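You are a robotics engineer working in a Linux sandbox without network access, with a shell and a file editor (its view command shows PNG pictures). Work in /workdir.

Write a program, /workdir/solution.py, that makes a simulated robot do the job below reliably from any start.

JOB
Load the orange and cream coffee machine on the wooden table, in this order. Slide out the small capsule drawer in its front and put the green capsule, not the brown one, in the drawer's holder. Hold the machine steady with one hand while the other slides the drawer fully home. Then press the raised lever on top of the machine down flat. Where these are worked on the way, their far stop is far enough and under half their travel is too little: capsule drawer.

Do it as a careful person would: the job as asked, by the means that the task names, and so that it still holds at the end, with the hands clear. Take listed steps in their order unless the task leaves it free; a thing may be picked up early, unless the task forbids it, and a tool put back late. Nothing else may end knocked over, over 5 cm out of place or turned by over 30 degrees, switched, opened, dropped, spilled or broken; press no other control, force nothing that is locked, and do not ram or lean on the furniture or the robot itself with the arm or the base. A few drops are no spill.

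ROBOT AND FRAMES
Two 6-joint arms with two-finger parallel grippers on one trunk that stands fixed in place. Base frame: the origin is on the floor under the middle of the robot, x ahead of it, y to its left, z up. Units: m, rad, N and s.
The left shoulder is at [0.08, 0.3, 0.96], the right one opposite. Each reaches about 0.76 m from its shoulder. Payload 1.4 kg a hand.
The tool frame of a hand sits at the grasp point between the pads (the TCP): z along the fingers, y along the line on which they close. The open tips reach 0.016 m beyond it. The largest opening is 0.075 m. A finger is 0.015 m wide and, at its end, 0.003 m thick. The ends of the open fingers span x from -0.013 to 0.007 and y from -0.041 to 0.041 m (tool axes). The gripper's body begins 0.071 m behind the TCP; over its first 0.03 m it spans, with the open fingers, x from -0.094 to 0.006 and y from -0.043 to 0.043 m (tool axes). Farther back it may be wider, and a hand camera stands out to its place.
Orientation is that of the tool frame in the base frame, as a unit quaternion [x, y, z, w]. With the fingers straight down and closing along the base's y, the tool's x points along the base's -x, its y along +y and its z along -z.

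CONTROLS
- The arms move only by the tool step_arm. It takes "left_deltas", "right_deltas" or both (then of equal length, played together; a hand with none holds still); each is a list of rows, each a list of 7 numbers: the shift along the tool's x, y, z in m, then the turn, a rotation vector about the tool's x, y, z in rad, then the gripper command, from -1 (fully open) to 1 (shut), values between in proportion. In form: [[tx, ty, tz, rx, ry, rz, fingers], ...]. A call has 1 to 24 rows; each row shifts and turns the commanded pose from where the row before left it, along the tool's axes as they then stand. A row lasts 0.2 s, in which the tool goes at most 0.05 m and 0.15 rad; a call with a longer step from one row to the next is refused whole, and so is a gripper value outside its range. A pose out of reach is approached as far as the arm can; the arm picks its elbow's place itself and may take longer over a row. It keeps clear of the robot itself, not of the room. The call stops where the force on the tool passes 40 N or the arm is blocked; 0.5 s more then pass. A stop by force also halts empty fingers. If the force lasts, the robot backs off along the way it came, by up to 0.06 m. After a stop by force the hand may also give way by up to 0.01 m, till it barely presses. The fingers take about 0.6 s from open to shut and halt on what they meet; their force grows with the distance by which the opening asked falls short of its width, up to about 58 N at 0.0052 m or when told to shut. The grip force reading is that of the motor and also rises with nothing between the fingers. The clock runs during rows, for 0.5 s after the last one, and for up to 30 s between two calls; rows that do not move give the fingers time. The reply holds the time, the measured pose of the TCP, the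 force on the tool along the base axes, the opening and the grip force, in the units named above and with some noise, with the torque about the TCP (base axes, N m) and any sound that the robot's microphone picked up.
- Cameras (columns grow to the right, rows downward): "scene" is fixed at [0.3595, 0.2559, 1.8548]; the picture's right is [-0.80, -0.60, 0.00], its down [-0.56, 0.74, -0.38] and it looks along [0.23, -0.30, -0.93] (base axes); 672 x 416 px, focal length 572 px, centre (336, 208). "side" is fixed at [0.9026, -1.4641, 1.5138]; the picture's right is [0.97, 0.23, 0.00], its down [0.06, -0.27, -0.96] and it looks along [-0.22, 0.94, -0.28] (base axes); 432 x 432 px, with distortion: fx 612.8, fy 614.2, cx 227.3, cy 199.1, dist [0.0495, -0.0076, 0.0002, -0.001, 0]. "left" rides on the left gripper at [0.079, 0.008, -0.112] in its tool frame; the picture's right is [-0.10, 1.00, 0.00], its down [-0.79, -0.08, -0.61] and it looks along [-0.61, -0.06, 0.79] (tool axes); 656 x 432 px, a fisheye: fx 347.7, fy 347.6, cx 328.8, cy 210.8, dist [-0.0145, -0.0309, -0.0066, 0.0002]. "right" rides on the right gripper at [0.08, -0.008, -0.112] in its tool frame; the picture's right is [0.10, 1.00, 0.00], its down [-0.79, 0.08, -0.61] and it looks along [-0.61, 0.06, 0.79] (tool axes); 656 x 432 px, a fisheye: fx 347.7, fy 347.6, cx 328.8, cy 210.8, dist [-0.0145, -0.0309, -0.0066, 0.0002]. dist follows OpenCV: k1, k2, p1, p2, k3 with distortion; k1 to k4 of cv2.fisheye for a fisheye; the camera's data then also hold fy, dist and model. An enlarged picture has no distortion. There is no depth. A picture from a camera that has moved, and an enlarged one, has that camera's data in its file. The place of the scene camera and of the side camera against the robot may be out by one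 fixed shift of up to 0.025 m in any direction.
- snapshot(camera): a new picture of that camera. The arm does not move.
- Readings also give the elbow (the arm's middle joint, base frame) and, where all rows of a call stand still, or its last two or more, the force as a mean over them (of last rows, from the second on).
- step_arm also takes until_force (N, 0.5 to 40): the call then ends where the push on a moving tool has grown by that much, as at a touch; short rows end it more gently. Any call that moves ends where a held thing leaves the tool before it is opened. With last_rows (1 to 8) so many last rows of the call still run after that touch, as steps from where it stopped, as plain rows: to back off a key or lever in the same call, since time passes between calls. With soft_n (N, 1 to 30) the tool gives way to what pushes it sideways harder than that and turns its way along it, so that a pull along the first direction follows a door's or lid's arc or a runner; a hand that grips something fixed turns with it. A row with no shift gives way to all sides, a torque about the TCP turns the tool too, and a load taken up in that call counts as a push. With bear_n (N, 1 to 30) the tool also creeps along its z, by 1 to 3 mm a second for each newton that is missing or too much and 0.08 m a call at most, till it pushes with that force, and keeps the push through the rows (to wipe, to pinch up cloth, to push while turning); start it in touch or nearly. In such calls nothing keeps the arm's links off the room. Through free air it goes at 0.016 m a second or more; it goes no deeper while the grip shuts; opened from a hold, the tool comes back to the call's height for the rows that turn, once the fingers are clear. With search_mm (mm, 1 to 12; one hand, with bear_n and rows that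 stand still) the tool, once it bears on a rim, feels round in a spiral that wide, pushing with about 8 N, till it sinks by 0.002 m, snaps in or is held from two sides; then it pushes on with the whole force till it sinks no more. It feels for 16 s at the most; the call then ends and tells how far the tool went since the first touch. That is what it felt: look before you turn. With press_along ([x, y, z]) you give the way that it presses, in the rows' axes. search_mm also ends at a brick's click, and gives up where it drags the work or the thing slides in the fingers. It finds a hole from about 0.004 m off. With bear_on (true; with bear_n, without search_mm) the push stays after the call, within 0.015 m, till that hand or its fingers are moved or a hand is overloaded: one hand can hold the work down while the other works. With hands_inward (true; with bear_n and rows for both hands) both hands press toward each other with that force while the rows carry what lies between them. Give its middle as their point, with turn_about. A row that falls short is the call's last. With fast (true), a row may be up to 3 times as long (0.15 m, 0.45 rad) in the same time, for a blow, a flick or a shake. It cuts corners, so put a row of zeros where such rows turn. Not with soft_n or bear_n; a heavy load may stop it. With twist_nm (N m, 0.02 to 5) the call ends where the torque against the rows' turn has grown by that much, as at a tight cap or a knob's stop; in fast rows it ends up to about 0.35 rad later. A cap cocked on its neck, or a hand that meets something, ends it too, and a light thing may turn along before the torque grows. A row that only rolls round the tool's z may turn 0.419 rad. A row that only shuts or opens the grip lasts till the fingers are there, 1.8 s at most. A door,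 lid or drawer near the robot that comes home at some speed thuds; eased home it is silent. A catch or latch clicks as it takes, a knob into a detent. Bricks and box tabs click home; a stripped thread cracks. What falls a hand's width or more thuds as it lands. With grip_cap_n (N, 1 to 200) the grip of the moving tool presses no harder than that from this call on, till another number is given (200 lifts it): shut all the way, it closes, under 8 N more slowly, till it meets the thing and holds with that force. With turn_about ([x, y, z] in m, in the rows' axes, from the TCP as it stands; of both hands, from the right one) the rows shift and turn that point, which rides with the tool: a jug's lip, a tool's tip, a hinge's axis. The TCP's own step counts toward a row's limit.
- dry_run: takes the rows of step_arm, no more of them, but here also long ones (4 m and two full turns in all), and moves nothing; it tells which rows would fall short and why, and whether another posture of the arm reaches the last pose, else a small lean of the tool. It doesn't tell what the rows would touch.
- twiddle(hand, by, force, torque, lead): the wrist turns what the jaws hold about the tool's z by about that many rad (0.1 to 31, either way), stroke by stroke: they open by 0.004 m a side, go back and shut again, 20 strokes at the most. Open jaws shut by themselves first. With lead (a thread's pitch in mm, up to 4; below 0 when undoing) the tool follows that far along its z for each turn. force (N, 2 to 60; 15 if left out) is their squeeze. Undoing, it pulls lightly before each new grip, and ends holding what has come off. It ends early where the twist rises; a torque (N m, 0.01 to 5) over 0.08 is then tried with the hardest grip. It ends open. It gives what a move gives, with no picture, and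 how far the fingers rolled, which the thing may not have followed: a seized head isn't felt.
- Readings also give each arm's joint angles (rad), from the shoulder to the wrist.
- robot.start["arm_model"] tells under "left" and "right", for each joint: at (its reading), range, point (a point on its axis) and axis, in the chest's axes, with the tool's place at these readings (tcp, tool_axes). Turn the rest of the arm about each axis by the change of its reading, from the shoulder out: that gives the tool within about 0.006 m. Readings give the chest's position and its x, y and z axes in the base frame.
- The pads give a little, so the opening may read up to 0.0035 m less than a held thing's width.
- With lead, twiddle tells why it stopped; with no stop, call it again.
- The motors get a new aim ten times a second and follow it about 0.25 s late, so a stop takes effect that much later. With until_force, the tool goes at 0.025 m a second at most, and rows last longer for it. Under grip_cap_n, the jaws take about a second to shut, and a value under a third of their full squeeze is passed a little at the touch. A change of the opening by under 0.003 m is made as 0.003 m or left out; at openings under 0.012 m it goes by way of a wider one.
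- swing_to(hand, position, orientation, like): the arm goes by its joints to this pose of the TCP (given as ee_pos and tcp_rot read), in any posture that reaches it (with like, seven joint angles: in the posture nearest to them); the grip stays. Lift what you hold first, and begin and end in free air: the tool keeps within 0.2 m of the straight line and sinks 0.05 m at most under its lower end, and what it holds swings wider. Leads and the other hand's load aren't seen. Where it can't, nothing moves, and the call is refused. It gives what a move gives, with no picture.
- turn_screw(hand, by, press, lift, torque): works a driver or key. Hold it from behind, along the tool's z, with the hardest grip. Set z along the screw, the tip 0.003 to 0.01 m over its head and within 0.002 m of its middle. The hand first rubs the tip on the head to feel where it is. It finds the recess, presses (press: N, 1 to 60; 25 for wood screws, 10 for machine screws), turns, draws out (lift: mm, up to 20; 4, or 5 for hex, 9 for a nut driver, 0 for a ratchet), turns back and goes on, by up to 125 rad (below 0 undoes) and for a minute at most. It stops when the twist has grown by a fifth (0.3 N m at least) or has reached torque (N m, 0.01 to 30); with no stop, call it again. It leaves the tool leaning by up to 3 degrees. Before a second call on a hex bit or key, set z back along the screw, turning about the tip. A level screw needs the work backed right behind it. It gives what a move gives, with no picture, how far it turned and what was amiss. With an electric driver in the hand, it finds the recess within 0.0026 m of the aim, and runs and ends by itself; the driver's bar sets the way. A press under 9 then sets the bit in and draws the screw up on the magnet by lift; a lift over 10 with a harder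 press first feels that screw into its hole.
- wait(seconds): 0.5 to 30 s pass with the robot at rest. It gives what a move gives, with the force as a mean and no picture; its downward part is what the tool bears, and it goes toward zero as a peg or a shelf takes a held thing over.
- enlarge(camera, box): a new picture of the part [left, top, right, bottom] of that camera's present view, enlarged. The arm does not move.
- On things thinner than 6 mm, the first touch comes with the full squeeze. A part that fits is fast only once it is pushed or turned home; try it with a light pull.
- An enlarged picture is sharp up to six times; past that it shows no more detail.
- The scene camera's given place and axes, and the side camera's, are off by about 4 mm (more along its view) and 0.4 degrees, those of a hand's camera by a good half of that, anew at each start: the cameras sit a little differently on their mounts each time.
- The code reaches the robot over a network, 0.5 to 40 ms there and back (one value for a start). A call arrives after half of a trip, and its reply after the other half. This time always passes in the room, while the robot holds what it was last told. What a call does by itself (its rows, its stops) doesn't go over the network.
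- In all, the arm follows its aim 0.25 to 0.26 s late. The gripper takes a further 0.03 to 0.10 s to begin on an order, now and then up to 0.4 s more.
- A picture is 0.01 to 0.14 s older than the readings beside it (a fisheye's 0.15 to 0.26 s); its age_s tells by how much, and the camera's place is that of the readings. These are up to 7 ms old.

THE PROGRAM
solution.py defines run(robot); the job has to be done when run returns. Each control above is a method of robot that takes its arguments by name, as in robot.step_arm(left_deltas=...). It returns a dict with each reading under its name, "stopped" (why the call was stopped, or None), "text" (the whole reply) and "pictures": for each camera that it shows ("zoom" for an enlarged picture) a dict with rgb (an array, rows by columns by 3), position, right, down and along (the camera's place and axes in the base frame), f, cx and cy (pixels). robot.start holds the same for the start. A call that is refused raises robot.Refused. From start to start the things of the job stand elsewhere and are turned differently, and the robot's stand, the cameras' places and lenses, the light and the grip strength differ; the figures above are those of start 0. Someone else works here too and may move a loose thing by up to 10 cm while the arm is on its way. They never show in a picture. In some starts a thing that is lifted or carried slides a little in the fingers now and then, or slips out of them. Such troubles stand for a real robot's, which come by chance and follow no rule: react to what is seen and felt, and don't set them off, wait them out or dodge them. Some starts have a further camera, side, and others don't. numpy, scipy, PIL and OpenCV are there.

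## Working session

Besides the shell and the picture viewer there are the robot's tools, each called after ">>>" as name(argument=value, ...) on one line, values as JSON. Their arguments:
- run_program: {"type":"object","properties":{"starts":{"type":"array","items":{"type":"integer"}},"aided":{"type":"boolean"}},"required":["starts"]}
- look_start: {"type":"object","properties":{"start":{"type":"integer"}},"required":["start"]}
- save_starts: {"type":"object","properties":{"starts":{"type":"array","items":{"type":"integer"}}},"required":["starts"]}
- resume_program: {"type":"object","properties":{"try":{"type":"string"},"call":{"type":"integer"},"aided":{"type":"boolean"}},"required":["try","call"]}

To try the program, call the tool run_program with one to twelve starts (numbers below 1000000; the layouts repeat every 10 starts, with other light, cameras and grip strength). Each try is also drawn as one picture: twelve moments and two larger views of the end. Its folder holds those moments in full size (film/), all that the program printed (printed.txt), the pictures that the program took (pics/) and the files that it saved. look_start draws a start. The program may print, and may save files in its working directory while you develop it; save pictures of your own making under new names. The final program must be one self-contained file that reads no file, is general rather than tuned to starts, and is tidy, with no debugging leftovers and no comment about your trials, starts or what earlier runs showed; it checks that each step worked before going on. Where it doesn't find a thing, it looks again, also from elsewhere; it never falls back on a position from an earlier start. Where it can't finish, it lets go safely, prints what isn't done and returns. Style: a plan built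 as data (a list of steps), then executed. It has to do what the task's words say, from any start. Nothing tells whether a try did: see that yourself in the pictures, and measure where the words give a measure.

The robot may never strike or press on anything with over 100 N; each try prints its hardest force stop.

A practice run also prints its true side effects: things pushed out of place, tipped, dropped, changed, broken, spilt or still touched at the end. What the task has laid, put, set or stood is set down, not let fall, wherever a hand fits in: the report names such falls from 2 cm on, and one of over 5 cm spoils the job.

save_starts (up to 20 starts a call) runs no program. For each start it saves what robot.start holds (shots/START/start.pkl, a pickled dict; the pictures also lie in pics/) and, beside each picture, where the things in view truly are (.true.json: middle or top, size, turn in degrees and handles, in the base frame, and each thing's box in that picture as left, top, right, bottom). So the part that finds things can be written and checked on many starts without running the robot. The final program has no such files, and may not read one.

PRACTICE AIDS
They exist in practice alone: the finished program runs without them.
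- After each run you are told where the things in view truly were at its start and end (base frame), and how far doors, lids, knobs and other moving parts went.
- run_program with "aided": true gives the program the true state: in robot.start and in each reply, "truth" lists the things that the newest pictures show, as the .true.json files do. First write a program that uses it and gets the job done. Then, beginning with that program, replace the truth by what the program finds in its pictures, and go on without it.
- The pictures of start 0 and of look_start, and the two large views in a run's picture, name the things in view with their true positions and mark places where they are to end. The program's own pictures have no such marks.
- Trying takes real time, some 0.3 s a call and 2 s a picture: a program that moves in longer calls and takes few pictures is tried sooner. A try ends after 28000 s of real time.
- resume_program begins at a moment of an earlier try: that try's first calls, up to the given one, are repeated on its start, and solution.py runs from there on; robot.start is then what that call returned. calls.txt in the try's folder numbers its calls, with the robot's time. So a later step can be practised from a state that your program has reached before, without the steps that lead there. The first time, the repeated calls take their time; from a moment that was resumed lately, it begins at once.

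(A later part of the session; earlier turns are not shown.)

>>> run_program(starts=[500,511,522,533,544,555,566,577,588,599])

```text
start 500: the program ran to its end; ended at 238 s after 153 calls; force stops 0; side effects: none; picture: runs/033_start500/film.png
truly, at the start (base frame, m): capsule drawer middle [0.576, 0.042, 0.924], slid to 0.0 (shut 0.0, open 0.072); coffee capsule middle [0.506, -0.181, 0.764], turned -28.0 degrees; capsule holder top [0.599, 0.037, 0.924], turned -103.0 degrees; capsule coffee machine middle [0.687, 0.017, 0.871], turned -103.0 degrees; piercing lever middle [0.66, 0.023, 1.079], turned to 54.3 degrees (shut 0.0, open 55.0); crumb of crust middle [0.428, 0.244, 0.753], turned -46.0 degrees; crumb of crust middle [0.405, 0.228, 0.751], turned 22.0 degrees; crumb of crust middle [0.45, 0.224, 0.752], turned -113.0 degrees; crumb of crust middle [0.475, 0.24, 0.752], turned 180.0 degrees; coffee capsule middle [0.5, -0.24, 0.764], turned -180.0 degrees; napkin middle [0.477, 0.387, 0.751], its own corners [[0.62, 0.525, 0.751], [0.36, 0.532, 0.753], [0.345, 0.266, 0.751], [0.605, 0.259, 0.752]], 100% lying open; short coffee button middle [0.606, 0.075, 0.995], slid to -0.0 (shut 0.0, open 0.002); mandarin middle [0.708, 0.27, 0.779], turned 180.0 degrees; fruit bowl middle [0.75, 0.27, 0.779], turned -180.0 degrees; long coffee button middle [0.588, -0.001, 0.995], slid to -0.0 (shut 0.0, open 0.002); mandarin middle [0.763, 0.242, 0.778], turned 180.0 degrees
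truly, at the end (base frame, m): capsule drawer middle [0.575, 0.041, 0.924], slid to 0.0 (shut 0.0, open 0.072); coffee capsule middle [0.595, 0.037, 0.939], turned 18.0 degrees; capsule holder top [0.598, 0.036, 0.924], turned -103.0 degrees; capsule coffee machine middle [0.687, 0.016, 0.871], turned -103.0 degrees; piercing lever middle [0.621, 0.031, 1.004], turned to 0.8 degrees (shut 0.0, open 55.0); napkin middle [0.477, 0.387, 0.751], its own corners [[0.62, 0.525, 0.751], [0.36, 0.532, 0.753], [0.345, 0.266, 0.751], [0.605, 0.259, 0.752]], 100% lying open; crumb of crust middle [0.428, 0.244, 0.753], turned -46.0 degrees; crumb of crust middle [0.405, 0.228, 0.751], turned 22.0 degrees; crumb of crust middle [0.45, 0.224, 0.752], turned -113.0 degrees; crumb of crust middle [0.475, 0.24, 0.752], turned 180.0 degrees; coffee capsule middle [0.5, -0.24, 0.764], turned -180.0 degrees; short coffee button middle [0.605, 0.074, 0.995], slid to -0.0 (shut 0.0, open 0.002)
truly, parts that move: capsule drawer slides from 0 (shut) to 72 (open) mm: 0 at the start, 0 to 70.3 on the way, 0 at the end; piercing lever turns from 0 (shut) to 55 (open) degrees: 54.3 at the start, 0.8 to 54.5 on the way, 0.8 at the end; short coffee button slides from 0 (shut) to 2 (open) mm: -0 at the start, -0 to -0 on the way, -0 at the end; long coffee button slides from 0 (shut) to 2 (open) mm: -0 at the start, -0 to -0 on the way, -0 at the end
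Done: the capsule is in, the drawer is home and the lever is flat.

start 511: the program ran to its end; ended at 243 s after 160 calls; force stops 0; side effects: none; picture: runs/033_start511/film.png
truly, at the start (base frame, m): capsule drawer middle [0.56, -0.018, 0.924], slid to 0.0001 (shut 0.0, open 0.072); coffee capsule middle [0.419, -0.075, 0.764], turned -150.0 degrees; capsule holder top [0.582, -0.009, 0.924], turned -69.0 degrees; capsule coffee machine middle [0.667, 0.023, 0.871], turned -69.0 degrees; piercing lever middle [0.641, 0.013, 1.079], turned to 54.3 degrees (shut 0.0, open 55.0); coffee capsule middle [0.4, -0.24, 0.764], turned -180.0 degrees; crumb of crust middle [0.375, 0.24, 0.752], turned 180.0 degrees; napkin middle [0.377, 0.387, 0.751], its own corners [[0.52, 0.525, 0.751], [0.26, 0.532, 0.753], [0.245, 0.266, 0.751], [0.505, 0.259, 0.752]], 100% lying open; crumb of crust middle [0.328, 0.244, 0.753], turned -46.0 degrees; crumb of crust middle [0.35, 0.224, 0.752], turned -113.0 degrees; crumb of crust middle [0.305, 0.228, 0.751], turned 22.0 degrees; mandarin middle [0.608, 0.27, 0.779], turned 180.0 degrees; fruit bowl middle [0.65, 0.27, 0.779], turned -180.0 degrees; mandarin middle [0.663, 0.242, 0.778], turned 180.0 degrees; mandarin middle [0.672, 0.299, 0.779], turned -179.0 degrees; baguette middle [0.65, 0.48, 0.776], turned 180.0 degrees
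truly, at the end (base frame, m): capsule drawer middle [0.56, -0.017, 0.924], slid to 0.0 (shut 0.0, open 0.072); coffee capsule middle [0.579, -0.008, 0.939], turned -166.0 degrees; capsule holder top [0.582, -0.009, 0.924], turned -69.0 degrees; capsule coffee machine middle [0.667, 0.023, 0.871], turned -69.0 degrees; piercing lever middle [0.604, -0.001, 1.002], turned to 0.1 degrees (shut 0.0, open 55.0); napkin middle [0.377, 0.387, 0.751], its own corners [[0.52, 0.525, 0.751], [0.26, 0.532, 0.753], [0.245, 0.266, 0.751], [0.505, 0.259, 0.752]], 100% lying open; crumb of crust middle [0.328, 0.244, 0.753], turned -46.0 degrees; crumb of crust middle [0.375, 0.24, 0.752], turned 180.0 degrees; crumb of crust middle [0.305, 0.228, 0.751], turned 22.0 degrees; crumb of crust middle [0.35, 0.224, 0.752], turned -113.0 degrees; coffee capsule middle [0.4, -0.24, 0.764], turned -180.0 degrees; mandarin middle [0.608, 0.27, 0.779], turned 180.0 degrees; baguette middle [0.65, 0.48, 0.776], turned 180.0 degrees; fruit bowl middle [0.65, 0.27, 0.779], turned -180.0 degrees; mandarin middle [0.672, 0.299, 0.779], turned -179.0 degrees; mandarin middle [0.663, 0.242, 0.778], turned 180.0 degrees
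truly, parts that move: capsule drawer slides from 0 (shut) to 72 (open) mm: 0.1 at the start, 0 to 69 on the way, 0 at the end; piercing lever turns from 0 (shut) to 55 (open) degrees: 54.3 at the start, 0.1 to 54.4 on the way, 0.1 at the end; long coffee button slides from 0 (shut) to 2 (open) mm: -0 at the start, -0 to -0 on the way, -0 at the end; short coffee button slides from 0 (shut) to 2 (open) mm: -0 at the start, -0 to -0 on the way, -0 at the end; radio tuning knob turns from 0 (shut) to 270 (open) degrees: 0 at the start, 0 to 0 on the way, 0 at the end; radio volume knob turns from 0 (shut) to 270 (open) degrees: 0 at the start, 0 to 0 on the way, 0 at the end
Done: the capsule is in, the drawer is home and the lever is flat.

start 522: the program ran to its end; ended at 246 s after 156 calls; force stops 0; side effects: none; picture: runs/033_start522/film.png
truly, at the start (base frame, m): capsule drawer middle [0.488, 0.03, 0.924], slid to 0.0001 (shut 0.0, open 0.072); coffee capsule middle [0.355, -0.065, 0.764], turned -158.0 degrees; capsule holder top [0.511, 0.03, 0.924], turned -90.0 degrees; capsule coffee machine middle [0.602, 0.03, 0.871], turned -90.0 degrees; piercing lever middle [0.575, 0.03, 1.079], turned to 54.4 degrees (shut 0.0, open 55.0); coffee capsule middle [0.35, -0.24, 0.764], turned -180.0 degrees; crumb of crust middle [0.325, 0.24, 0.752], turned 180.0 degrees; napkin middle [0.327, 0.387, 0.751], its own corners [[0.47, 0.525, 0.751], [0.21, 0.532, 0.753], [0.195, 0.266, 0.751], [0.455, 0.259, 0.752]], 100% lying open; crumb of crust middle [0.3, 0.224, 0.752], turned -113.0 degrees; crumb of crust middle [0.278, 0.244, 0.753], turned -46.0 degrees; mandarin middle [0.558, 0.27, 0.779], turned 180.0 degrees; crumb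 of crust middle [0.255, 0.228, 0.751], turned 22.0 degrees; fruit bowl middle [0.6, 0.27, 0.779], turned -180.0 degrees; mandarin middle [0.613, 0.242, 0.778], turned 180.0 degrees; mandarin middle [0.622, 0.299, 0.779], turned -179.0 degrees; short coffee button middle [0.51, 0.069, 0.995], slid to -0.0 (shut 0.0, open 0.002)
truly, at the end (base frame, m): capsule drawer middle [0.488, 0.03, 0.924], slid to 0.0 (shut 0.0, open 0.072); coffee capsule middle [0.509, 0.03, 0.939], turned 150.0 degrees; capsule holder top [0.511, 0.03, 0.924], turned -90.0 degrees; capsule coffee machine middle [0.602, 0.03, 0.871], turned -90.0 degrees; piercing lever middle [0.535, 0.03, 1.002], turned to 0.1 degrees (shut 0.0, open 55.0); napkin middle [0.327, 0.387, 0.751], its own corners [[0.47, 0.525, 0.751], [0.21, 0.532, 0.753], [0.195, 0.266, 0.751], [0.455, 0.259, 0.752]], 100% lying open; coffee capsule middle [0.35, -0.24, 0.764], turned -180.0 degrees; crumb of crust middle [0.278, 0.244, 0.753], turned -46.0 degrees; crumb of crust middle [0.325, 0.24, 0.752], turned 180.0 degrees; crumb of crust middle [0.3, 0.224, 0.752], turned -113.0 degrees; crumb of crust middle [0.255, 0.228, 0.751], turned 22.0 degrees; mandarin middle [0.558, 0.27, 0.779], turned 180.0 degrees; short coffee button middle [0.509, 0.069, 0.995], slid to -0.0 (shut 0.0, open 0.002); baguette middle [0.6, 0.48, 0.776], turned 180.0 degrees; fruit bowl middle [0.6, 0.27, 0.779], turned -180.0 degrees; mandarin middle [0.622, 0.299, 0.779], turned -179.0 degrees
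truly, parts that move: capsule drawer slides from 0 (shut) to 72 (open) mm: 0.1 at the start, 0 to 69.4 on the way, 0 at the end; piercing lever turns from 0 (shut) to 55 (open) degrees: 54.4 at the start, 0.1 to 54.5 on the way, 0.1 at the end; short coffee button slides from 0 (shut) to 2 (open) mm: -0 at the start, -0 to -0 on the way, -0 at the end; long coffee button slides from 0 (shut) to 2 (open) mm: -0 at the start, -0 to -0 on the way, -0 at the end
Done: the capsule is in, the drawer is home and the lever is flat.

start 533: the program ran to its end; ended at 357 s after 236 calls; force stops 0; side effects: none; picture: runs/033_start533/film.png
truly, at the start (base frame, m): capsule drawer middle [0.59, -0.011, 0.924], slid to 0.0001 (shut 0.0, open 0.072); coffee capsule middle [0.447, 0.048, 0.764], turned -90.0 degrees; capsule holder top [0.613, -0.013, 0.924], turned -95.0 degrees; capsule coffee machine middle [0.704, -0.021, 0.871], turned -95.0 degrees; piercing lever middle [0.676, -0.019, 1.079], turned to 54.3 degrees (shut 0.0, open 55.0); coffee capsule middle [0.396, -0.028, 0.764], turned 135.0 degrees; long coffee button middle [0.608, -0.052, 0.995], slid to -0.0 (shut 0.0, open 0.002); tea towel middle [0.572, -0.573, 1.037], its own corners [[0.661, -0.478, 0.911], [0.473, -0.657, 0.913], [0.491, -0.667, 0.918], [0.67, -0.483, 0.921]], 6% lying open; short coffee button middle [0.615, 0.026, 0.995], slid to -0.0 (shut 0.0, open 0.002); capsule coffee machine plug middle [0.807, -0.31, 0.771], turned 134.0 degrees
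truly, at the end (base frame, m): capsule drawer middle [0.589, -0.009, 0.924], slid to 0.0 (shut 0.0, open 0.072); coffee capsule middle [0.61, -0.008, 0.939], turned -125.0 degrees; capsule holder top [0.612, -0.011, 0.924], turned -96.0 degrees; capsule coffee machine middle [0.702, -0.021, 0.871], turned -96.0 degrees; piercing lever middle [0.635, -0.014, 1.002], turned to -0.0 degrees (shut 0.0, open 55.0); tea towel middle [0.572, -0.573, 1.037], its own corners [[0.661, -0.478, 0.911], [0.473, -0.657, 0.913], [0.491, -0.667, 0.918], [0.67, -0.483, 0.921]], 6% lying open; coffee capsule middle [0.396, -0.028, 0.764], turned 135.0 degrees
truly, parts that move: capsule drawer slides from 0 (shut) to 72 (open) mm: 0.1 at the start, 0 to 72 on the way, 0 at the end; piercing lever turns from 0 (shut) to 55 (open) degrees: 54.3 at the start, -0 to 54.5 on the way, -0 at the end; long coffee button slides from 0 (shut) to 2 (open) mm: -0 at the start, -0 to -0 on the way, -0 at the end; short coffee button slides from 0 (shut) to 2 (open) mm: -0 at the start, -0 to -0 on the way, -0 at the end; radio tuning knob turns from 0 (shut) to 270 (open) degrees: 0 at the start, 0 to 0 on the way, 0 at the end
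Could not put the capsule in the holder: the capsule has slid too far in the fingers.
Could not slide the drawer out: the fingers have not got the drawer's tab (0.051 m open).
Done: the capsule is in, the drawer is home and the lever is flat.

start 544: the program ran to its end; ended at 239 s after 154 calls; force stops 0; side effects: none; picture: runs/033_start544/film.png
truly, at the start (base frame, m): capsule drawer middle [0.521, -0.111, 0.924], slid to 0.0001 (shut 0.0, open 0.072); coffee capsule middle [0.397, -0.132, 0.764], turned -99.0 degrees; capsule holder top [0.539, -0.097, 0.924], turned -52.0 degrees; capsule coffee machine middle [0.611, -0.041, 0.871], turned -52.0 degrees; piercing lever middle [0.589, -0.058, 1.079], turned to 54.3 degrees (shut 0.0, open 55.0); coffee capsule middle [0.4, -0.24, 0.764], turned -180.0 degrees; crumb of crust middle [0.375, 0.24, 0.752], turned 180.0 degrees; crumb of crust middle [0.328, 0.244, 0.753], turned -46.0 degrees; crumb of crust middle [0.35, 0.224, 0.752], turned -113.0 degrees; napkin middle [0.377, 0.387, 0.751], its own corners [[0.52, 0.525, 0.751], [0.26, 0.532, 0.753], [0.245, 0.266, 0.751], [0.505, 0.259, 0.752]], 100% lying open; crumb of crust middle [0.305, 0.228, 0.751], turned 22.0 degrees; mandarin middle [0.608, 0.27, 0.779], turned 180.0 degrees; long coffee button middle [0.562, -0.128, 0.995], slid to -0.0 (shut 0.0, open 0.002); fruit bowl middle [0.65, 0.27, 0.779], turned -180.0 degrees; short coffee button middle [0.514, -0.067, 0.995], slid to -0.0 (shut 0.0, open 0.002); mandarin middle [0.663, 0.242, 0.778], turned 180.0 degrees
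truly, at the end (base frame, m): capsule drawer middle [0.521, -0.111, 0.924], slid to 0.0 (shut 0.0, open 0.072); coffee capsule middle [0.537, -0.1, 0.939], turned -26.0 degrees; capsule holder top [0.539, -0.097, 0.924], turned -52.0 degrees; capsule coffee machine middle [0.61, -0.041, 0.871], turned -52.0 degrees; piercing lever middle [0.558, -0.082, 1.003], turned to 0.4 degrees (shut 0.0, open 55.0); napkin middle [0.377, 0.387, 0.751], its own corners [[0.52, 0.525, 0.751], [0.26, 0.532, 0.753], [0.245, 0.266, 0.751], [0.505, 0.259, 0.752]], 100% lying open; coffee capsule middle [0.4, -0.24, 0.764], turned -180.0 degrees; crumb of crust middle [0.328, 0.244, 0.753], turned -46.0 degrees; crumb of crust middle [0.305, 0.228, 0.751], turned 22.0 degrees; crumb of crust middle [0.375, 0.24, 0.752], turned 180.0 degrees; crumb of crust middle [0.35, 0.224, 0.752], turned -113.0 degrees; long coffee button middle [0.562, -0.128, 0.995], slid to -0.0 (shut 0.0, open 0.002); short coffee button middle [0.514, -0.067, 0.995], slid to -0.0 (shut 0.0, open 0.002); mandarin middle [0.608, 0.27, 0.779], turned 180.0 degrees; baguette middle [0.65, 0.48, 0.776], turned 180.0 degrees; fruit bowl middle [0.65, 0.27, 0.779], turned -180.0 degrees
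truly, parts that move: capsule drawer slides from 0 (shut) to 72 (open) mm: 0.1 at the start, 0 to 72 on the way, 0 at the end; piercing lever turns from 0 (shut) to 55 (open) degrees: 54.3 at the start, 0.4 to 54.4 on the way, 0.4 at the end; long coffee button slides from 0 (shut) to 2 (open) mm: -0 at the start, -0 to -0 on the way, -0 at the end; short coffee button slides from 0 (shut) to 2 (open) mm: -0 at the start, -0 to -0 on the way, -0 at the end
Done: the capsule is in, the drawer is home and the lever is flat.

start 555: the program ran to its end; ended at 225 s after 146 calls; force stops 0; side effects: none; picture: runs/033_start555/film.png
truly, at the start (base frame, m): capsule drawer middle [0.537, 0.102, 0.924], slid to 0.0001 (shut 0.0, open 0.072); coffee capsule middle [0.385, -0.022, 0.764], turned -61.0 degrees; capsule holder top [0.56, 0.105, 0.924], turned -83.0 degrees; capsule coffee machine middle [0.65, 0.116, 0.871], turned -83.0 degrees; piercing lever middle [0.623, 0.113, 1.079], turned to 54.4 degrees (shut 0.0, open 55.0); crumb of crust middle [0.375, 0.34, 0.752], turned 180.0 degrees; crumb of crust middle [0.35, 0.324, 0.752], turned -113.0 degrees; crumb of crust middle [0.328, 0.344, 0.753], turned -46.0 degrees; crumb of crust middle [0.305, 0.328, 0.751], turned 22.0 degrees; coffee capsule middle [0.4, -0.14, 0.764], turned -180.0 degrees; napkin middle [0.377, 0.487, 0.751], its own corners [[0.52, 0.625, 0.751], [0.26, 0.632, 0.753], [0.245, 0.366, 0.751], [0.505, 0.359, 0.752]], 100% lying open; short coffee button middle [0.553, 0.143, 0.995], slid to -0.0 (shut 0.0, open 0.002); mandarin middle [0.608, 0.37, 0.779], turned 180.0 degrees; fruit bowl middle [0.65, 0.37, 0.779], turned -180.0 degrees; mandarin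 middle [0.663, 0.342, 0.778], turned 180.0 degrees; long coffee button middle [0.563, 0.066, 0.995], slid to -0.0 (shut 0.0, open 0.002)
truly, at the end (base frame, m): capsule drawer middle [0.537, 0.102, 0.924], slid to 0.0 (shut 0.0, open 0.072); coffee capsule middle [0.557, 0.107, 0.939], turned -4.0 degrees; capsule holder top [0.56, 0.105, 0.924], turned -83.0 degrees; capsule coffee machine middle [0.65, 0.116, 0.871], turned -83.0 degrees; piercing lever middle [0.583, 0.108, 1.003], turned to 0.4 degrees (shut 0.0, open 55.0); crumb of crust middle [0.328, 0.344, 0.753], turned -46.0 degrees; crumb of crust middle [0.305, 0.328, 0.751], turned 22.0 degrees; crumb of crust middle [0.35, 0.324, 0.752], turned -113.0 degrees; crumb of crust middle [0.375, 0.34, 0.752], turned 180.0 degrees; napkin middle [0.377, 0.487, 0.751], its own corners [[0.52, 0.625, 0.751], [0.26, 0.632, 0.753], [0.245, 0.366, 0.751], [0.505, 0.359, 0.752]], 100% lying open; short coffee button middle [0.553, 0.143, 0.995], slid to -0.0 (shut 0.0, open 0.002); coffee capsule middle [0.4, -0.14, 0.764], turned -180.0 degrees; mandarin middle [0.608, 0.37, 0.779], turned 180.0 degrees; long coffee button middle [0.563, 0.066, 0.995], slid to -0.0 (shut 0.0, open 0.002); fruit bowl middle [0.65, 0.37, 0.779], turned -180.0 degrees; mandarin middle [0.663, 0.342, 0.778], turned 180.0 degrees
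truly, parts that move: capsule drawer slides from 0 (shut) to 72 (open) mm: 0.1 at the start, 0 to 68.1 on the way, 0 at the end; piercing lever turns from 0 (shut) to 55 (open) degrees: 54.4 at the start, 0.4 to 54.4 on the way, 0.4 at the end; short coffee button slides from 0 (shut) to 2 (open) mm: -0 at the start, -0 to -0 on the way, -0 at the end; long coffee button slides from 0 (shut) to 2 (open) mm: -0 at the start, -0 to -0 on the way, -0 at the end
Done: the capsule is in, the drawer is home and the lever is flat.

start 566: the program ran to its end; ended at 293 s after 193 calls; force stops 0; side effects: none; picture: runs/033_start566/film.png
truly, at the start (base frame, m): capsule drawer middle [0.528, -0.011, 0.924], slid to 0.0001 (shut 0.0, open 0.072); coffee capsule middle [0.459, -0.163, 0.764], turned -139.0 degrees; capsule holder top [0.551, -0.003, 0.924], turned -72.0 degrees; capsule coffee machine middle [0.637, 0.025, 0.871], turned -72.0 degrees; piercing lever middle [0.611, 0.016, 1.079], turned to 54.3 degrees (shut 0.0, open 55.0); coffee capsule middle [0.45, -0.24, 0.764], turned -180.0 degrees; crumb of crust middle [0.378, 0.244, 0.753], turned -46.0 degrees; crumb of crust middle [0.425, 0.24, 0.752], turned 180.0 degrees; crumb of crust middle [0.4, 0.224, 0.752], turned -113.0 degrees; crumb of crust middle [0.355, 0.228, 0.751], turned 22.0 degrees; napkin middle [0.427, 0.387, 0.751], its own corners [[0.57, 0.525, 0.751], [0.31, 0.532, 0.753], [0.295, 0.266, 0.751], [0.555, 0.259, 0.752]], 100% lying open; mandarin middle [0.658, 0.27, 0.779], turned 180.0 degrees; short coffee button middle [0.537, 0.033, 0.995], slid to -0.0 (shut 0.0, open 0.002); fruit bowl middle [0.7, 0.27, 0.779], turned -180.0 degrees; long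 coffee button middle [0.561, -0.041, 0.995], slid to -0.0 (shut 0.0, open 0.002); mandarin middle [0.713, 0.242, 0.778], turned 180.0 degrees
truly, at the end (base frame, m): capsule drawer middle [0.528, -0.01, 0.924], slid to 0.0 (shut 0.0, open 0.072); coffee capsule middle [0.548, -0.002, 0.939], turned 136.0 degrees; capsule holder top [0.55, -0.003, 0.924], turned -72.0 degrees; capsule coffee machine middle [0.637, 0.025, 0.871], turned -72.0 degrees; piercing lever middle [0.573, 0.004, 1.002], turned to -0.0 degrees (shut 0.0, open 55.0); napkin middle [0.427, 0.387, 0.751], its own corners [[0.57, 0.525, 0.751], [0.31, 0.532, 0.753], [0.295, 0.266, 0.751], [0.555, 0.259, 0.752]], 100% lying open; crumb of crust middle [0.378, 0.244, 0.753], turned -46.0 degrees; coffee capsule middle [0.45, -0.24, 0.764], turned -180.0 degrees; crumb of crust middle [0.355, 0.228, 0.751], turned 22.0 degrees; crumb of crust middle [0.4, 0.224, 0.752], turned -113.0 degrees; crumb of crust middle [0.425, 0.24, 0.752], turned 180.0 degrees; long coffee button middle [0.56, -0.04, 0.995], slid to -0.0 (shut 0.0, open 0.002); short coffee button middle [0.537, 0.034, 0.995], slid to -0.0 (shut 0.0, open 0.002); mandarin middle [0.658, 0.27, 0.779], turned 180.0 degrees
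truly, parts that move: capsule drawer slides from 0 (shut) to 72 (open) mm: 0.1 at the start, 0 to 72 on the way, 0 at the end; piercing lever turns from 0 (shut) to 55 (open) degrees: 54.3 at the start, -0 to 54.4 on the way, -0 at the end; short coffee button slides from 0 (shut) to 2 (open) mm: -0 at the start, -0 to -0 on the way, -0 at the end; long coffee button slides from 0 (shut) to 2 (open) mm: -0 at the start, -0 to -0 on the way, -0 at the end
Done: the capsule is in, the drawer is home and the lever is flat.

start 577: the program ran to its end; ended at 237 s after 155 calls; force stops 0; side effects: none; picture: runs/033_start577/film.png
truly, at the start (base frame, m): capsule drawer middle [0.506, 0.04, 0.924], slid to 0.0 (shut 0.0, open 0.072); coffee capsule middle [0.381, -0.09, 0.764], turned -112.0 degrees; capsule holder top [0.528, 0.032, 0.924], turned -109.0 degrees; capsule coffee machine middle [0.614, 0.003, 0.871], turned -109.0 degrees; piercing lever middle [0.588, 0.012, 1.079], turned to 54.3 degrees (shut 0.0, open 55.0); coffee capsule middle [0.4, -0.24, 0.764], turned -180.0 degrees; crumb of crust middle [0.375, 0.24, 0.752], turned 180.0 degrees; napkin middle [0.377, 0.387, 0.751], its own corners [[0.52, 0.525, 0.751], [0.26, 0.532, 0.753], [0.245, 0.266, 0.751], [0.505, 0.259, 0.752]], 100% lying open; crumb of crust middle [0.328, 0.244, 0.753], turned -46.0 degrees; crumb of crust middle [0.35, 0.224, 0.752], turned -113.0 degrees; crumb of crust middle [0.305, 0.228, 0.751], turned 22.0 degrees; mandarin middle [0.608, 0.27, 0.779], turned 180.0 degrees; fruit bowl middle [0.65, 0.27, 0.779], turned -180.0 degrees; mandarin middle [0.663, 0.242, 0.778], turned 180.0 degrees; mandarin middle [0.672, 0.299, 0.779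], turned -179.0 degrees; short coffee button middle [0.539, 0.07, 0.995], slid to -0.0 (shut 0.0, open 0.002)
truly, at the end (base frame, m): capsule drawer middle [0.506, 0.04, 0.924], slid to 0.0 (shut 0.0, open 0.072); coffee capsule middle [0.525, 0.033, 0.939], turned -82.0 degrees; capsule holder top [0.528, 0.032, 0.924], turned -109.0 degrees; capsule coffee machine middle [0.614, 0.003, 0.871], turned -109.0 degrees; piercing lever middle [0.55, 0.025, 1.002], turned to 0.1 degrees (shut 0.0, open 55.0); napkin middle [0.377, 0.387, 0.751], its own corners [[0.52, 0.525, 0.751], [0.26, 0.532, 0.753], [0.245, 0.266, 0.751], [0.505, 0.259, 0.752]], 100% lying open; coffee capsule middle [0.4, -0.24, 0.764], turned -180.0 degrees; crumb of crust middle [0.328, 0.244, 0.753], turned -46.0 degrees; crumb of crust middle [0.375, 0.24, 0.752], turned 180.0 degrees; crumb of crust middle [0.305, 0.228, 0.751], turned 22.0 degrees; crumb of crust middle [0.35, 0.224, 0.752], turned -113.0 degrees; mandarin middle [0.608, 0.27, 0.779], turned 180.0 degrees; short coffee button middle [0.539, 0.07, 0.995], slid to -0.0 (shut 0.0, open 0.002); baguette middle [0.65, 0.48, 0.776], turned 180.0 degrees; long coffee button middle [0.514, -0.004, 0.995], slid to -0.0 (shut 0.0, open 0.002); fruit bowl middle [0.65, 0.27, 0.779], turned -180.0 degrees
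truly, parts that move: capsule drawer slides from 0 (shut) to 72 (open) mm: 0 at the start, 0 to 70.9 on the way, 0 at the end; piercing lever turns from 0 (shut) to 55 (open) degrees: 54.3 at the start, 0.1 to 54.5 on the way, 0.1 at the end; short coffee button slides from 0 (shut) to 2 (open) mm: -0 at the start, -0 to -0 on the way, -0 at the end; long coffee button slides from 0 (shut) to 2 (open) mm: -0 at the start, -0 to -0 on the way, -0 at the end
Done: the capsule is in, the drawer is home and the lever is flat.

start 588: the program ran to its end; ended at 232 s after 149 calls; force stops 0; side effects: none; picture: runs/033_start588/film.png
truly, at the start (base frame, m): capsule drawer middle [0.552, -0.026, 0.924], slid to 0.0001 (shut 0.0, open 0.072); coffee capsule middle [0.404, -0.208, 0.764], turned 95.0 degrees; capsule holder top [0.572, -0.039, 0.924], turned -124.0 degrees; capsule coffee machine middle [0.647, -0.09, 0.871], turned -124.0 degrees; piercing lever middle [0.624, -0.075, 1.079], turned to 54.3 degrees (shut 0.0, open 55.0); coffee capsule middle [0.4, -0.29, 0.764], turned -180.0 degrees; napkin middle [0.377, 0.337, 0.751], its own corners [[0.52, 0.475, 0.751], [0.26, 0.482, 0.753], [0.245, 0.216, 0.751], [0.505, 0.209, 0.752]], 100% lying open; crumb of crust middle [0.375, 0.19, 0.752], turned 180.0 degrees; crumb of crust middle [0.328, 0.194, 0.753], turned -46.0 degrees; crumb of crust middle [0.35, 0.174, 0.752], turned -113.0 degrees; crumb of crust middle [0.305, 0.178, 0.751], turned 22.0 degrees; mandarin middle [0.608, 0.22, 0.779], turned 180.0 degrees; fruit bowl middle [0.65, 0.22, 0.779], turned -180.0 degrees; mandarin middle [0.672, 0.249, 0.779], turned -179.0 degrees; long coffee button middle [0.548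, -0.07, 0.995], slid to -0.0 (shut 0.0, open 0.002); baguette middle [0.65, 0.43, 0.776], turned 180.0 degrees
truly, at the end (base frame, m): capsule drawer middle [0.552, -0.026, 0.924], slid to 0.0 (shut 0.0, open 0.072); coffee capsule middle [0.57, -0.037, 0.939], turned 118.0 degrees; capsule holder top [0.572, -0.039, 0.924], turned -124.0 degrees; capsule coffee machine middle [0.647, -0.09, 0.871], turned -124.0 degrees; piercing lever middle [0.591, -0.052, 1.003], turned to 0.5 degrees (shut 0.0, open 55.0); napkin middle [0.377, 0.337, 0.751], its own corners [[0.52, 0.475, 0.751], [0.26, 0.482, 0.753], [0.245, 0.216, 0.751], [0.505, 0.209, 0.752]], 100% lying open; coffee capsule middle [0.4, -0.29, 0.764], turned -180.0 degrees; crumb of crust middle [0.328, 0.194, 0.753], turned -46.0 degrees; crumb of crust middle [0.375, 0.19, 0.752], turned 180.0 degrees; crumb of crust middle [0.305, 0.178, 0.751], turned 22.0 degrees; crumb of crust middle [0.35, 0.174, 0.752], turned -113.0 degrees; long coffee button middle [0.548, -0.07, 0.995], slid to -0.0 (shut 0.0, open 0.002); mandarin middle [0.608, 0.22, 0.779], turned 180.0 degrees; baguette middle [0.65, 0.43, 0.776], turned 180.0 degrees; fruit bowl middle [0.65, 0.22, 0.779], turned -180.0 degrees; mandarin middle [0.672, 0.249, 0.779], turned -179.0 degrees
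truly, parts that move: capsule drawer slides from 0 (shut) to 72 (open) mm: 0.1 at the start, 0 to 72 on the way, 0 at the end; piercing lever turns from 0 (shut) to 55 (open) degrees: 54.3 at the start, 0.5 to 54.4 on the way, 0.5 at the end; long coffee button slides from 0 (shut) to 2 (open) mm: -0 at the start, -0 to -0 on the way, -0 at the end; short coffee button slides from 0 (shut) to 2 (open) mm: -0 at the start, -0 to -0 on the way, -0 at the end
Done: the capsule is in, the drawer is home and the lever is flat.

start 599: the program ran to its end; ended at 244 s after 155 calls; force stops 0; side effects: none; picture: runs/033_start599/film.png
truly, at the start (base frame, m): capsule drawer middle [0.517, 0.012, 0.924], slid to 0.0001 (shut 0.0, open 0.072); coffee capsule middle [0.385, -0.064, 0.764], turned -62.0 degrees; capsule holder top [0.54, 0.006, 0.924], turned -105.0 degrees; capsule coffee machine middle [0.627, -0.018, 0.871], turned -105.0 degrees; piercing lever middle [0.6, -0.01, 1.079], turned to 54.3 degrees (shut 0.0, open 55.0); coffee capsule middle [0.4, -0.24, 0.764], turned -180.0 degrees; crumb of crust middle [0.375, 0.24, 0.752], turned 180.0 degrees; crumb of crust middle [0.328, 0.244, 0.753], turned -46.0 degrees; crumb of crust middle [0.35, 0.224, 0.752], turned -113.0 degrees; napkin middle [0.377, 0.387, 0.751], its own corners [[0.52, 0.525, 0.751], [0.26, 0.532, 0.753], [0.245, 0.266, 0.751], [0.505, 0.259, 0.752]], 100% lying open; crumb of crust middle [0.305, 0.228, 0.751], turned 22.0 degrees; mandarin middle [0.608, 0.27, 0.779], turned 180.0 degrees; fruit bowl middle [0.65, 0.27, 0.779], turned -180.0 degrees; mandarin middle [0.663, 0.242, 0.778], turned 180.0 degrees; mandarin middle [0.672, 0.299, 0.779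], turned -179.0 degrees; short coffee button middle [0.548, 0.044, 0.995], slid to -0.0 (shut 0.0, open 0.002)
truly, at the end (base frame, m): capsule drawer middle [0.517, 0.012, 0.924], slid to 0.0 (shut 0.0, open 0.072); coffee capsule middle [0.54, 0.006, 0.939], turned -122.0 degrees; capsule holder top [0.54, 0.006, 0.924], turned -105.0 degrees; capsule coffee machine middle [0.627, -0.018, 0.871], turned -105.0 degrees; piercing lever middle [0.562, 0.0, 1.002], turned to 0.2 degrees (shut 0.0, open 55.0); napkin middle [0.377, 0.387, 0.751], its own corners [[0.52, 0.525, 0.751], [0.26, 0.532, 0.753], [0.245, 0.266, 0.751], [0.505, 0.259, 0.752]], 100% lying open; crumb of crust middle [0.328, 0.244, 0.753], turned -46.0 degrees; coffee capsule middle [0.4, -0.24, 0.764], turned -180.0 degrees; crumb of crust middle [0.305, 0.228, 0.751], turned 22.0 degrees; crumb of crust middle [0.375, 0.24, 0.752], turned 180.0 degrees; crumb of crust middle [0.35, 0.224, 0.752], turned -113.0 degrees; mandarin middle [0.608, 0.27, 0.779], turned 180.0 degrees; long coffee button middle [0.527, -0.031, 0.995], slid to -0.0 (shut 0.0, open 0.002); short coffee button middle [0.548, 0.044, 0.995], slid to -0.0 (shut 0.0, open 0.002); baguette middle [0.65, 0.48, 0.776], turned 180.0 degrees; fruit bowl middle [0.65, 0.27, 0.779], turned -180.0 degrees
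truly, parts that move: capsule drawer slides from 0 (shut) to 72 (open) mm: 0.1 at the start, 0 to 69.3 on the way, 0 at the end; piercing lever turns from 0 (shut) to 55 (open) degrees: 54.3 at the start, 0.2 to 54.4 on the way, 0.2 at the end; short coffee button slides from 0 (shut) to 2 (open) mm: -0 at the start, -0 to -0 on the way, -0 at the end; long coffee button slides from 0 (shut) to 2 (open) mm: -0 at the start, -0 to -0 on the way, -0 at the end
Done: the capsule is in, the drawer is home and the lever is flat.
```

```bash
cd /workdir && cp solution.py final_v1.py && rm -rf src_v5 && cp -r src src_v5 && ls runs/033_start533 runs/033_start533/film && cat runs/033_start533/printed.txt && wc -l runs/033_start533/calls.txt && ls runs/033_start533/pics | head -100 | tr '\n' ' '
```

```text
runs/033_start533:
calls.txt
film
film.png
pics
printed.txt
solution.py

runs/033_start533/film:
00_0s.png
01_25s.png
02_41s.png
03_65s.png
04_82s.png
05_106s.png
06_131s.png
07_164s.png
08_196s.png
09_248s.png
10_292s.png
11_357s.png
Could not put the capsule in the holder: the capsule has slid too far in the fingers.
Could not slide the drawer out: the fingers have not got the drawer's tab (0.051 m open).
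Done: the capsule is in, the drawer is home and the lever is flat.
236 runs/033_start533/calls.txt
000_left.json 000_left.png 000_right.json 000_right.png 000_scene.json 000_scene.png 000_side.json 000_side.png 001_zoom.json 001_zoom.png 002_zoom.json 002_zoom.png 006_zoom.json 006_zoom.png 008_zoom.json 008_zoom.png 013_zoom.json 013_zoom.png 016_zoom.json 016_zoom.png 022_zoom.json 022_zoom.png 025_zoom.json 025_zoom.png 037_zoom.json 037_zoom.png 040_zoom.json 040_zoom.png 051_zoom.json 051_zoom.png 052_zoom.json 052_zoom.png 053_zoom.json 053_zoom.png 056_zoom.json 056_zoom.png 059_zoom.json 059_zoom.png 062_zoom.json 062_zoom.png 064_zoom.json 064_zoom.png 067_zoom.json 067_zoom.png 069_zoom.json 069_zoom.png 076_zoom.json 076_zoom.png 077_zoom.json 077_zoom.png 080_zoom.json 080_zoom.png 081_zoom.json 081_zoom.png 088_zoom.json 088_zoom.png 089_zoom.json 089_zoom.png 103_zoom.json 103_zoom.png 104_zoom.json 104_zoom.png 105_zoom.json 105_zoom.png 107_zoom.json 107_zoom.png 112_zoom.json 112_zoom.png 114_zoom.json 114_zoom.png 122_zoom.json 122_zoom.png 124_zoom.json 124_zoom.png 144_zoom.json 144_zoom.png 145_zoom.json 145_zoom.png 146_zoom.json 146_zoom.png 147_zoom.json 147_zoom.png 148_zoom.json 148_zoom.png 149_zoom.json 149_zoom.png 151_zoom.json 151_zoom.png 155_zoom.json 155_zoom.png 157_zoom.json 157_zoom.png 159_zoom.json 159_zoom.png 165_zoom.json 165_zoom.png 166_zoom.json 166_zoom.png 168_zoom.json 168_zoom.png 
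```

View /workdir/runs/033_start533/film.png

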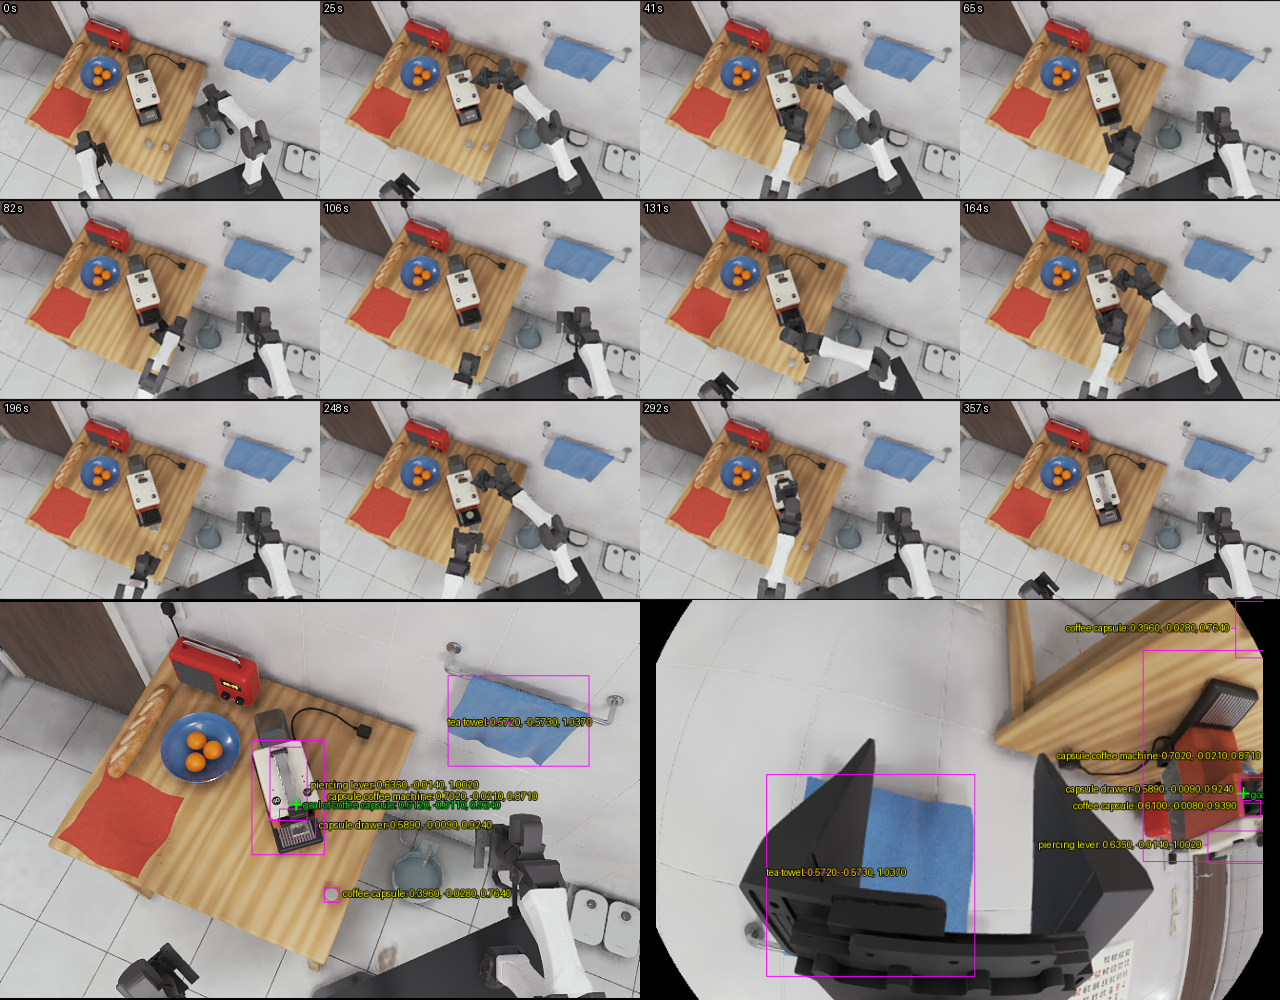

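```bash
cd /workdir && cat dev/m.py; sed -n '70,150p' runs/033_start533/calls.txt | cut -c1-200; P=runs/033_start533/pics; python3 dev/m.py 4 330 $P/076_zoom.png $P/077_zoom.png $P/080_zoom.png $P/081_zoom.png $P/088_zoom.png $P/089_zoom.png $P/104_zoom.png $P/105_zoom.png $P/107_zoom.png $P/114_zoom.png $P/122_zoom.png $P/124_zoom.png
```

```text
import sys, os
from PIL import Image, ImageDraw
cols=int(sys.argv[1]); cell=int(sys.argv[2]); fs=[f for f in sys.argv[3:] if os.path.exists(f) or print('missing',f)]
m=Image.new('RGB',(cols*cell,cell*((len(fs)+cols-1)//cols)))
for k,f in enumerate(fs):
    im=Image.open(f).convert('RGB'); s=cell/max(im.size); im=im.resize((int(im.width*s),int(im.height*s)),Image.LANCZOS)
    ImageDraw.Draw(im).text((2,2),'/'.join(f.split('/')[-2:]),fill=(255,255,0)); m.paste(im,((k%cols)*cell,(k//cols)*cell))
m.save('/workdir/view/a.png')
70 100.0 s step_arm
71 100.0 s enlarge
72 100.7 s enlarge
73 101.9 s step_arm
74 106.0 s step_arm
75 107.7 s step_arm
76 109.2 s step_arm
77 110.6 s step_arm
78 112.5 s step_arm
79 113.8 s step_arm
80 114.8 s step_arm
81 115.7 s step_arm
82 121.3 s step_arm
83 121.3 s enlarge
84 121.6 s enlarge
85 122.5 s enlarge
86 126.5 s step_arm
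87 126.5 s enlarge
88 130.9 s step_arm
89 131.9 s step_arm
90 134.8 s step_arm
91 134.8 s enlarge
92 136.3 s step_arm
93 136.3 s enlarge
94 137.6 s step_arm
95 138.5 s step_arm
96 139.8 s step_arm
97 143.0 s step_arm
98 146.9 s step_arm
99 146.9 s enlarge
100 149.5 s step_arm
101 149.5 s enlarge
102 152.2 s step_arm
103 153.1 s step_arm
104 154.1 s step_arm
105 155.0 s step_arm
106 155.9 s step_arm
107 157.6 s step_arm
108 158.6 s step_arm
109 159.5 s step_arm
110 160.8 s step_arm
111 161.9 s step_arm
112 163.7 s step_arm
113 164.6 s step_arm
114 165.7 s step_arm
115 169.6 s step_arm
116 171.1 s step_arm
117 174.9 s step_arm
118 174.9 s enlarge
119 175.2 s enlarge
120 176.1 s enlarge
121 176.4 s enlarge
122 176.7 s enlarge
123 176.7 s enlarge
124 181.8 s step_arm
125 181.8 s enlarge
126 183.5 s step_arm
127 185.9 s step_arm
128 185.9 s enlarge
129 187.9 s step_arm
130 187.9 s enlarge
131 190.0 s step_arm
132 190.0 s enlarge
133 193.4 s step_arm
134 195.9 s step_arm
135 196.9 s step_arm
136 199.3 s step_arm
137 199.3 s enlarge
138 200.2 s enlarge
139 205.0 s step_arm
140 205.1 s enlarge
141 205.8 s enlarge
142 207.8 s step_arm
143 208.7 s step_arm
144 209.6 s step_arm
145 209.6 s enlarge
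146 210.4 s enlarge
147 211.8 s step_arm
148 212.7 s step_arm
149 214.4 s step_arm
150 215.5 s step_arm
```

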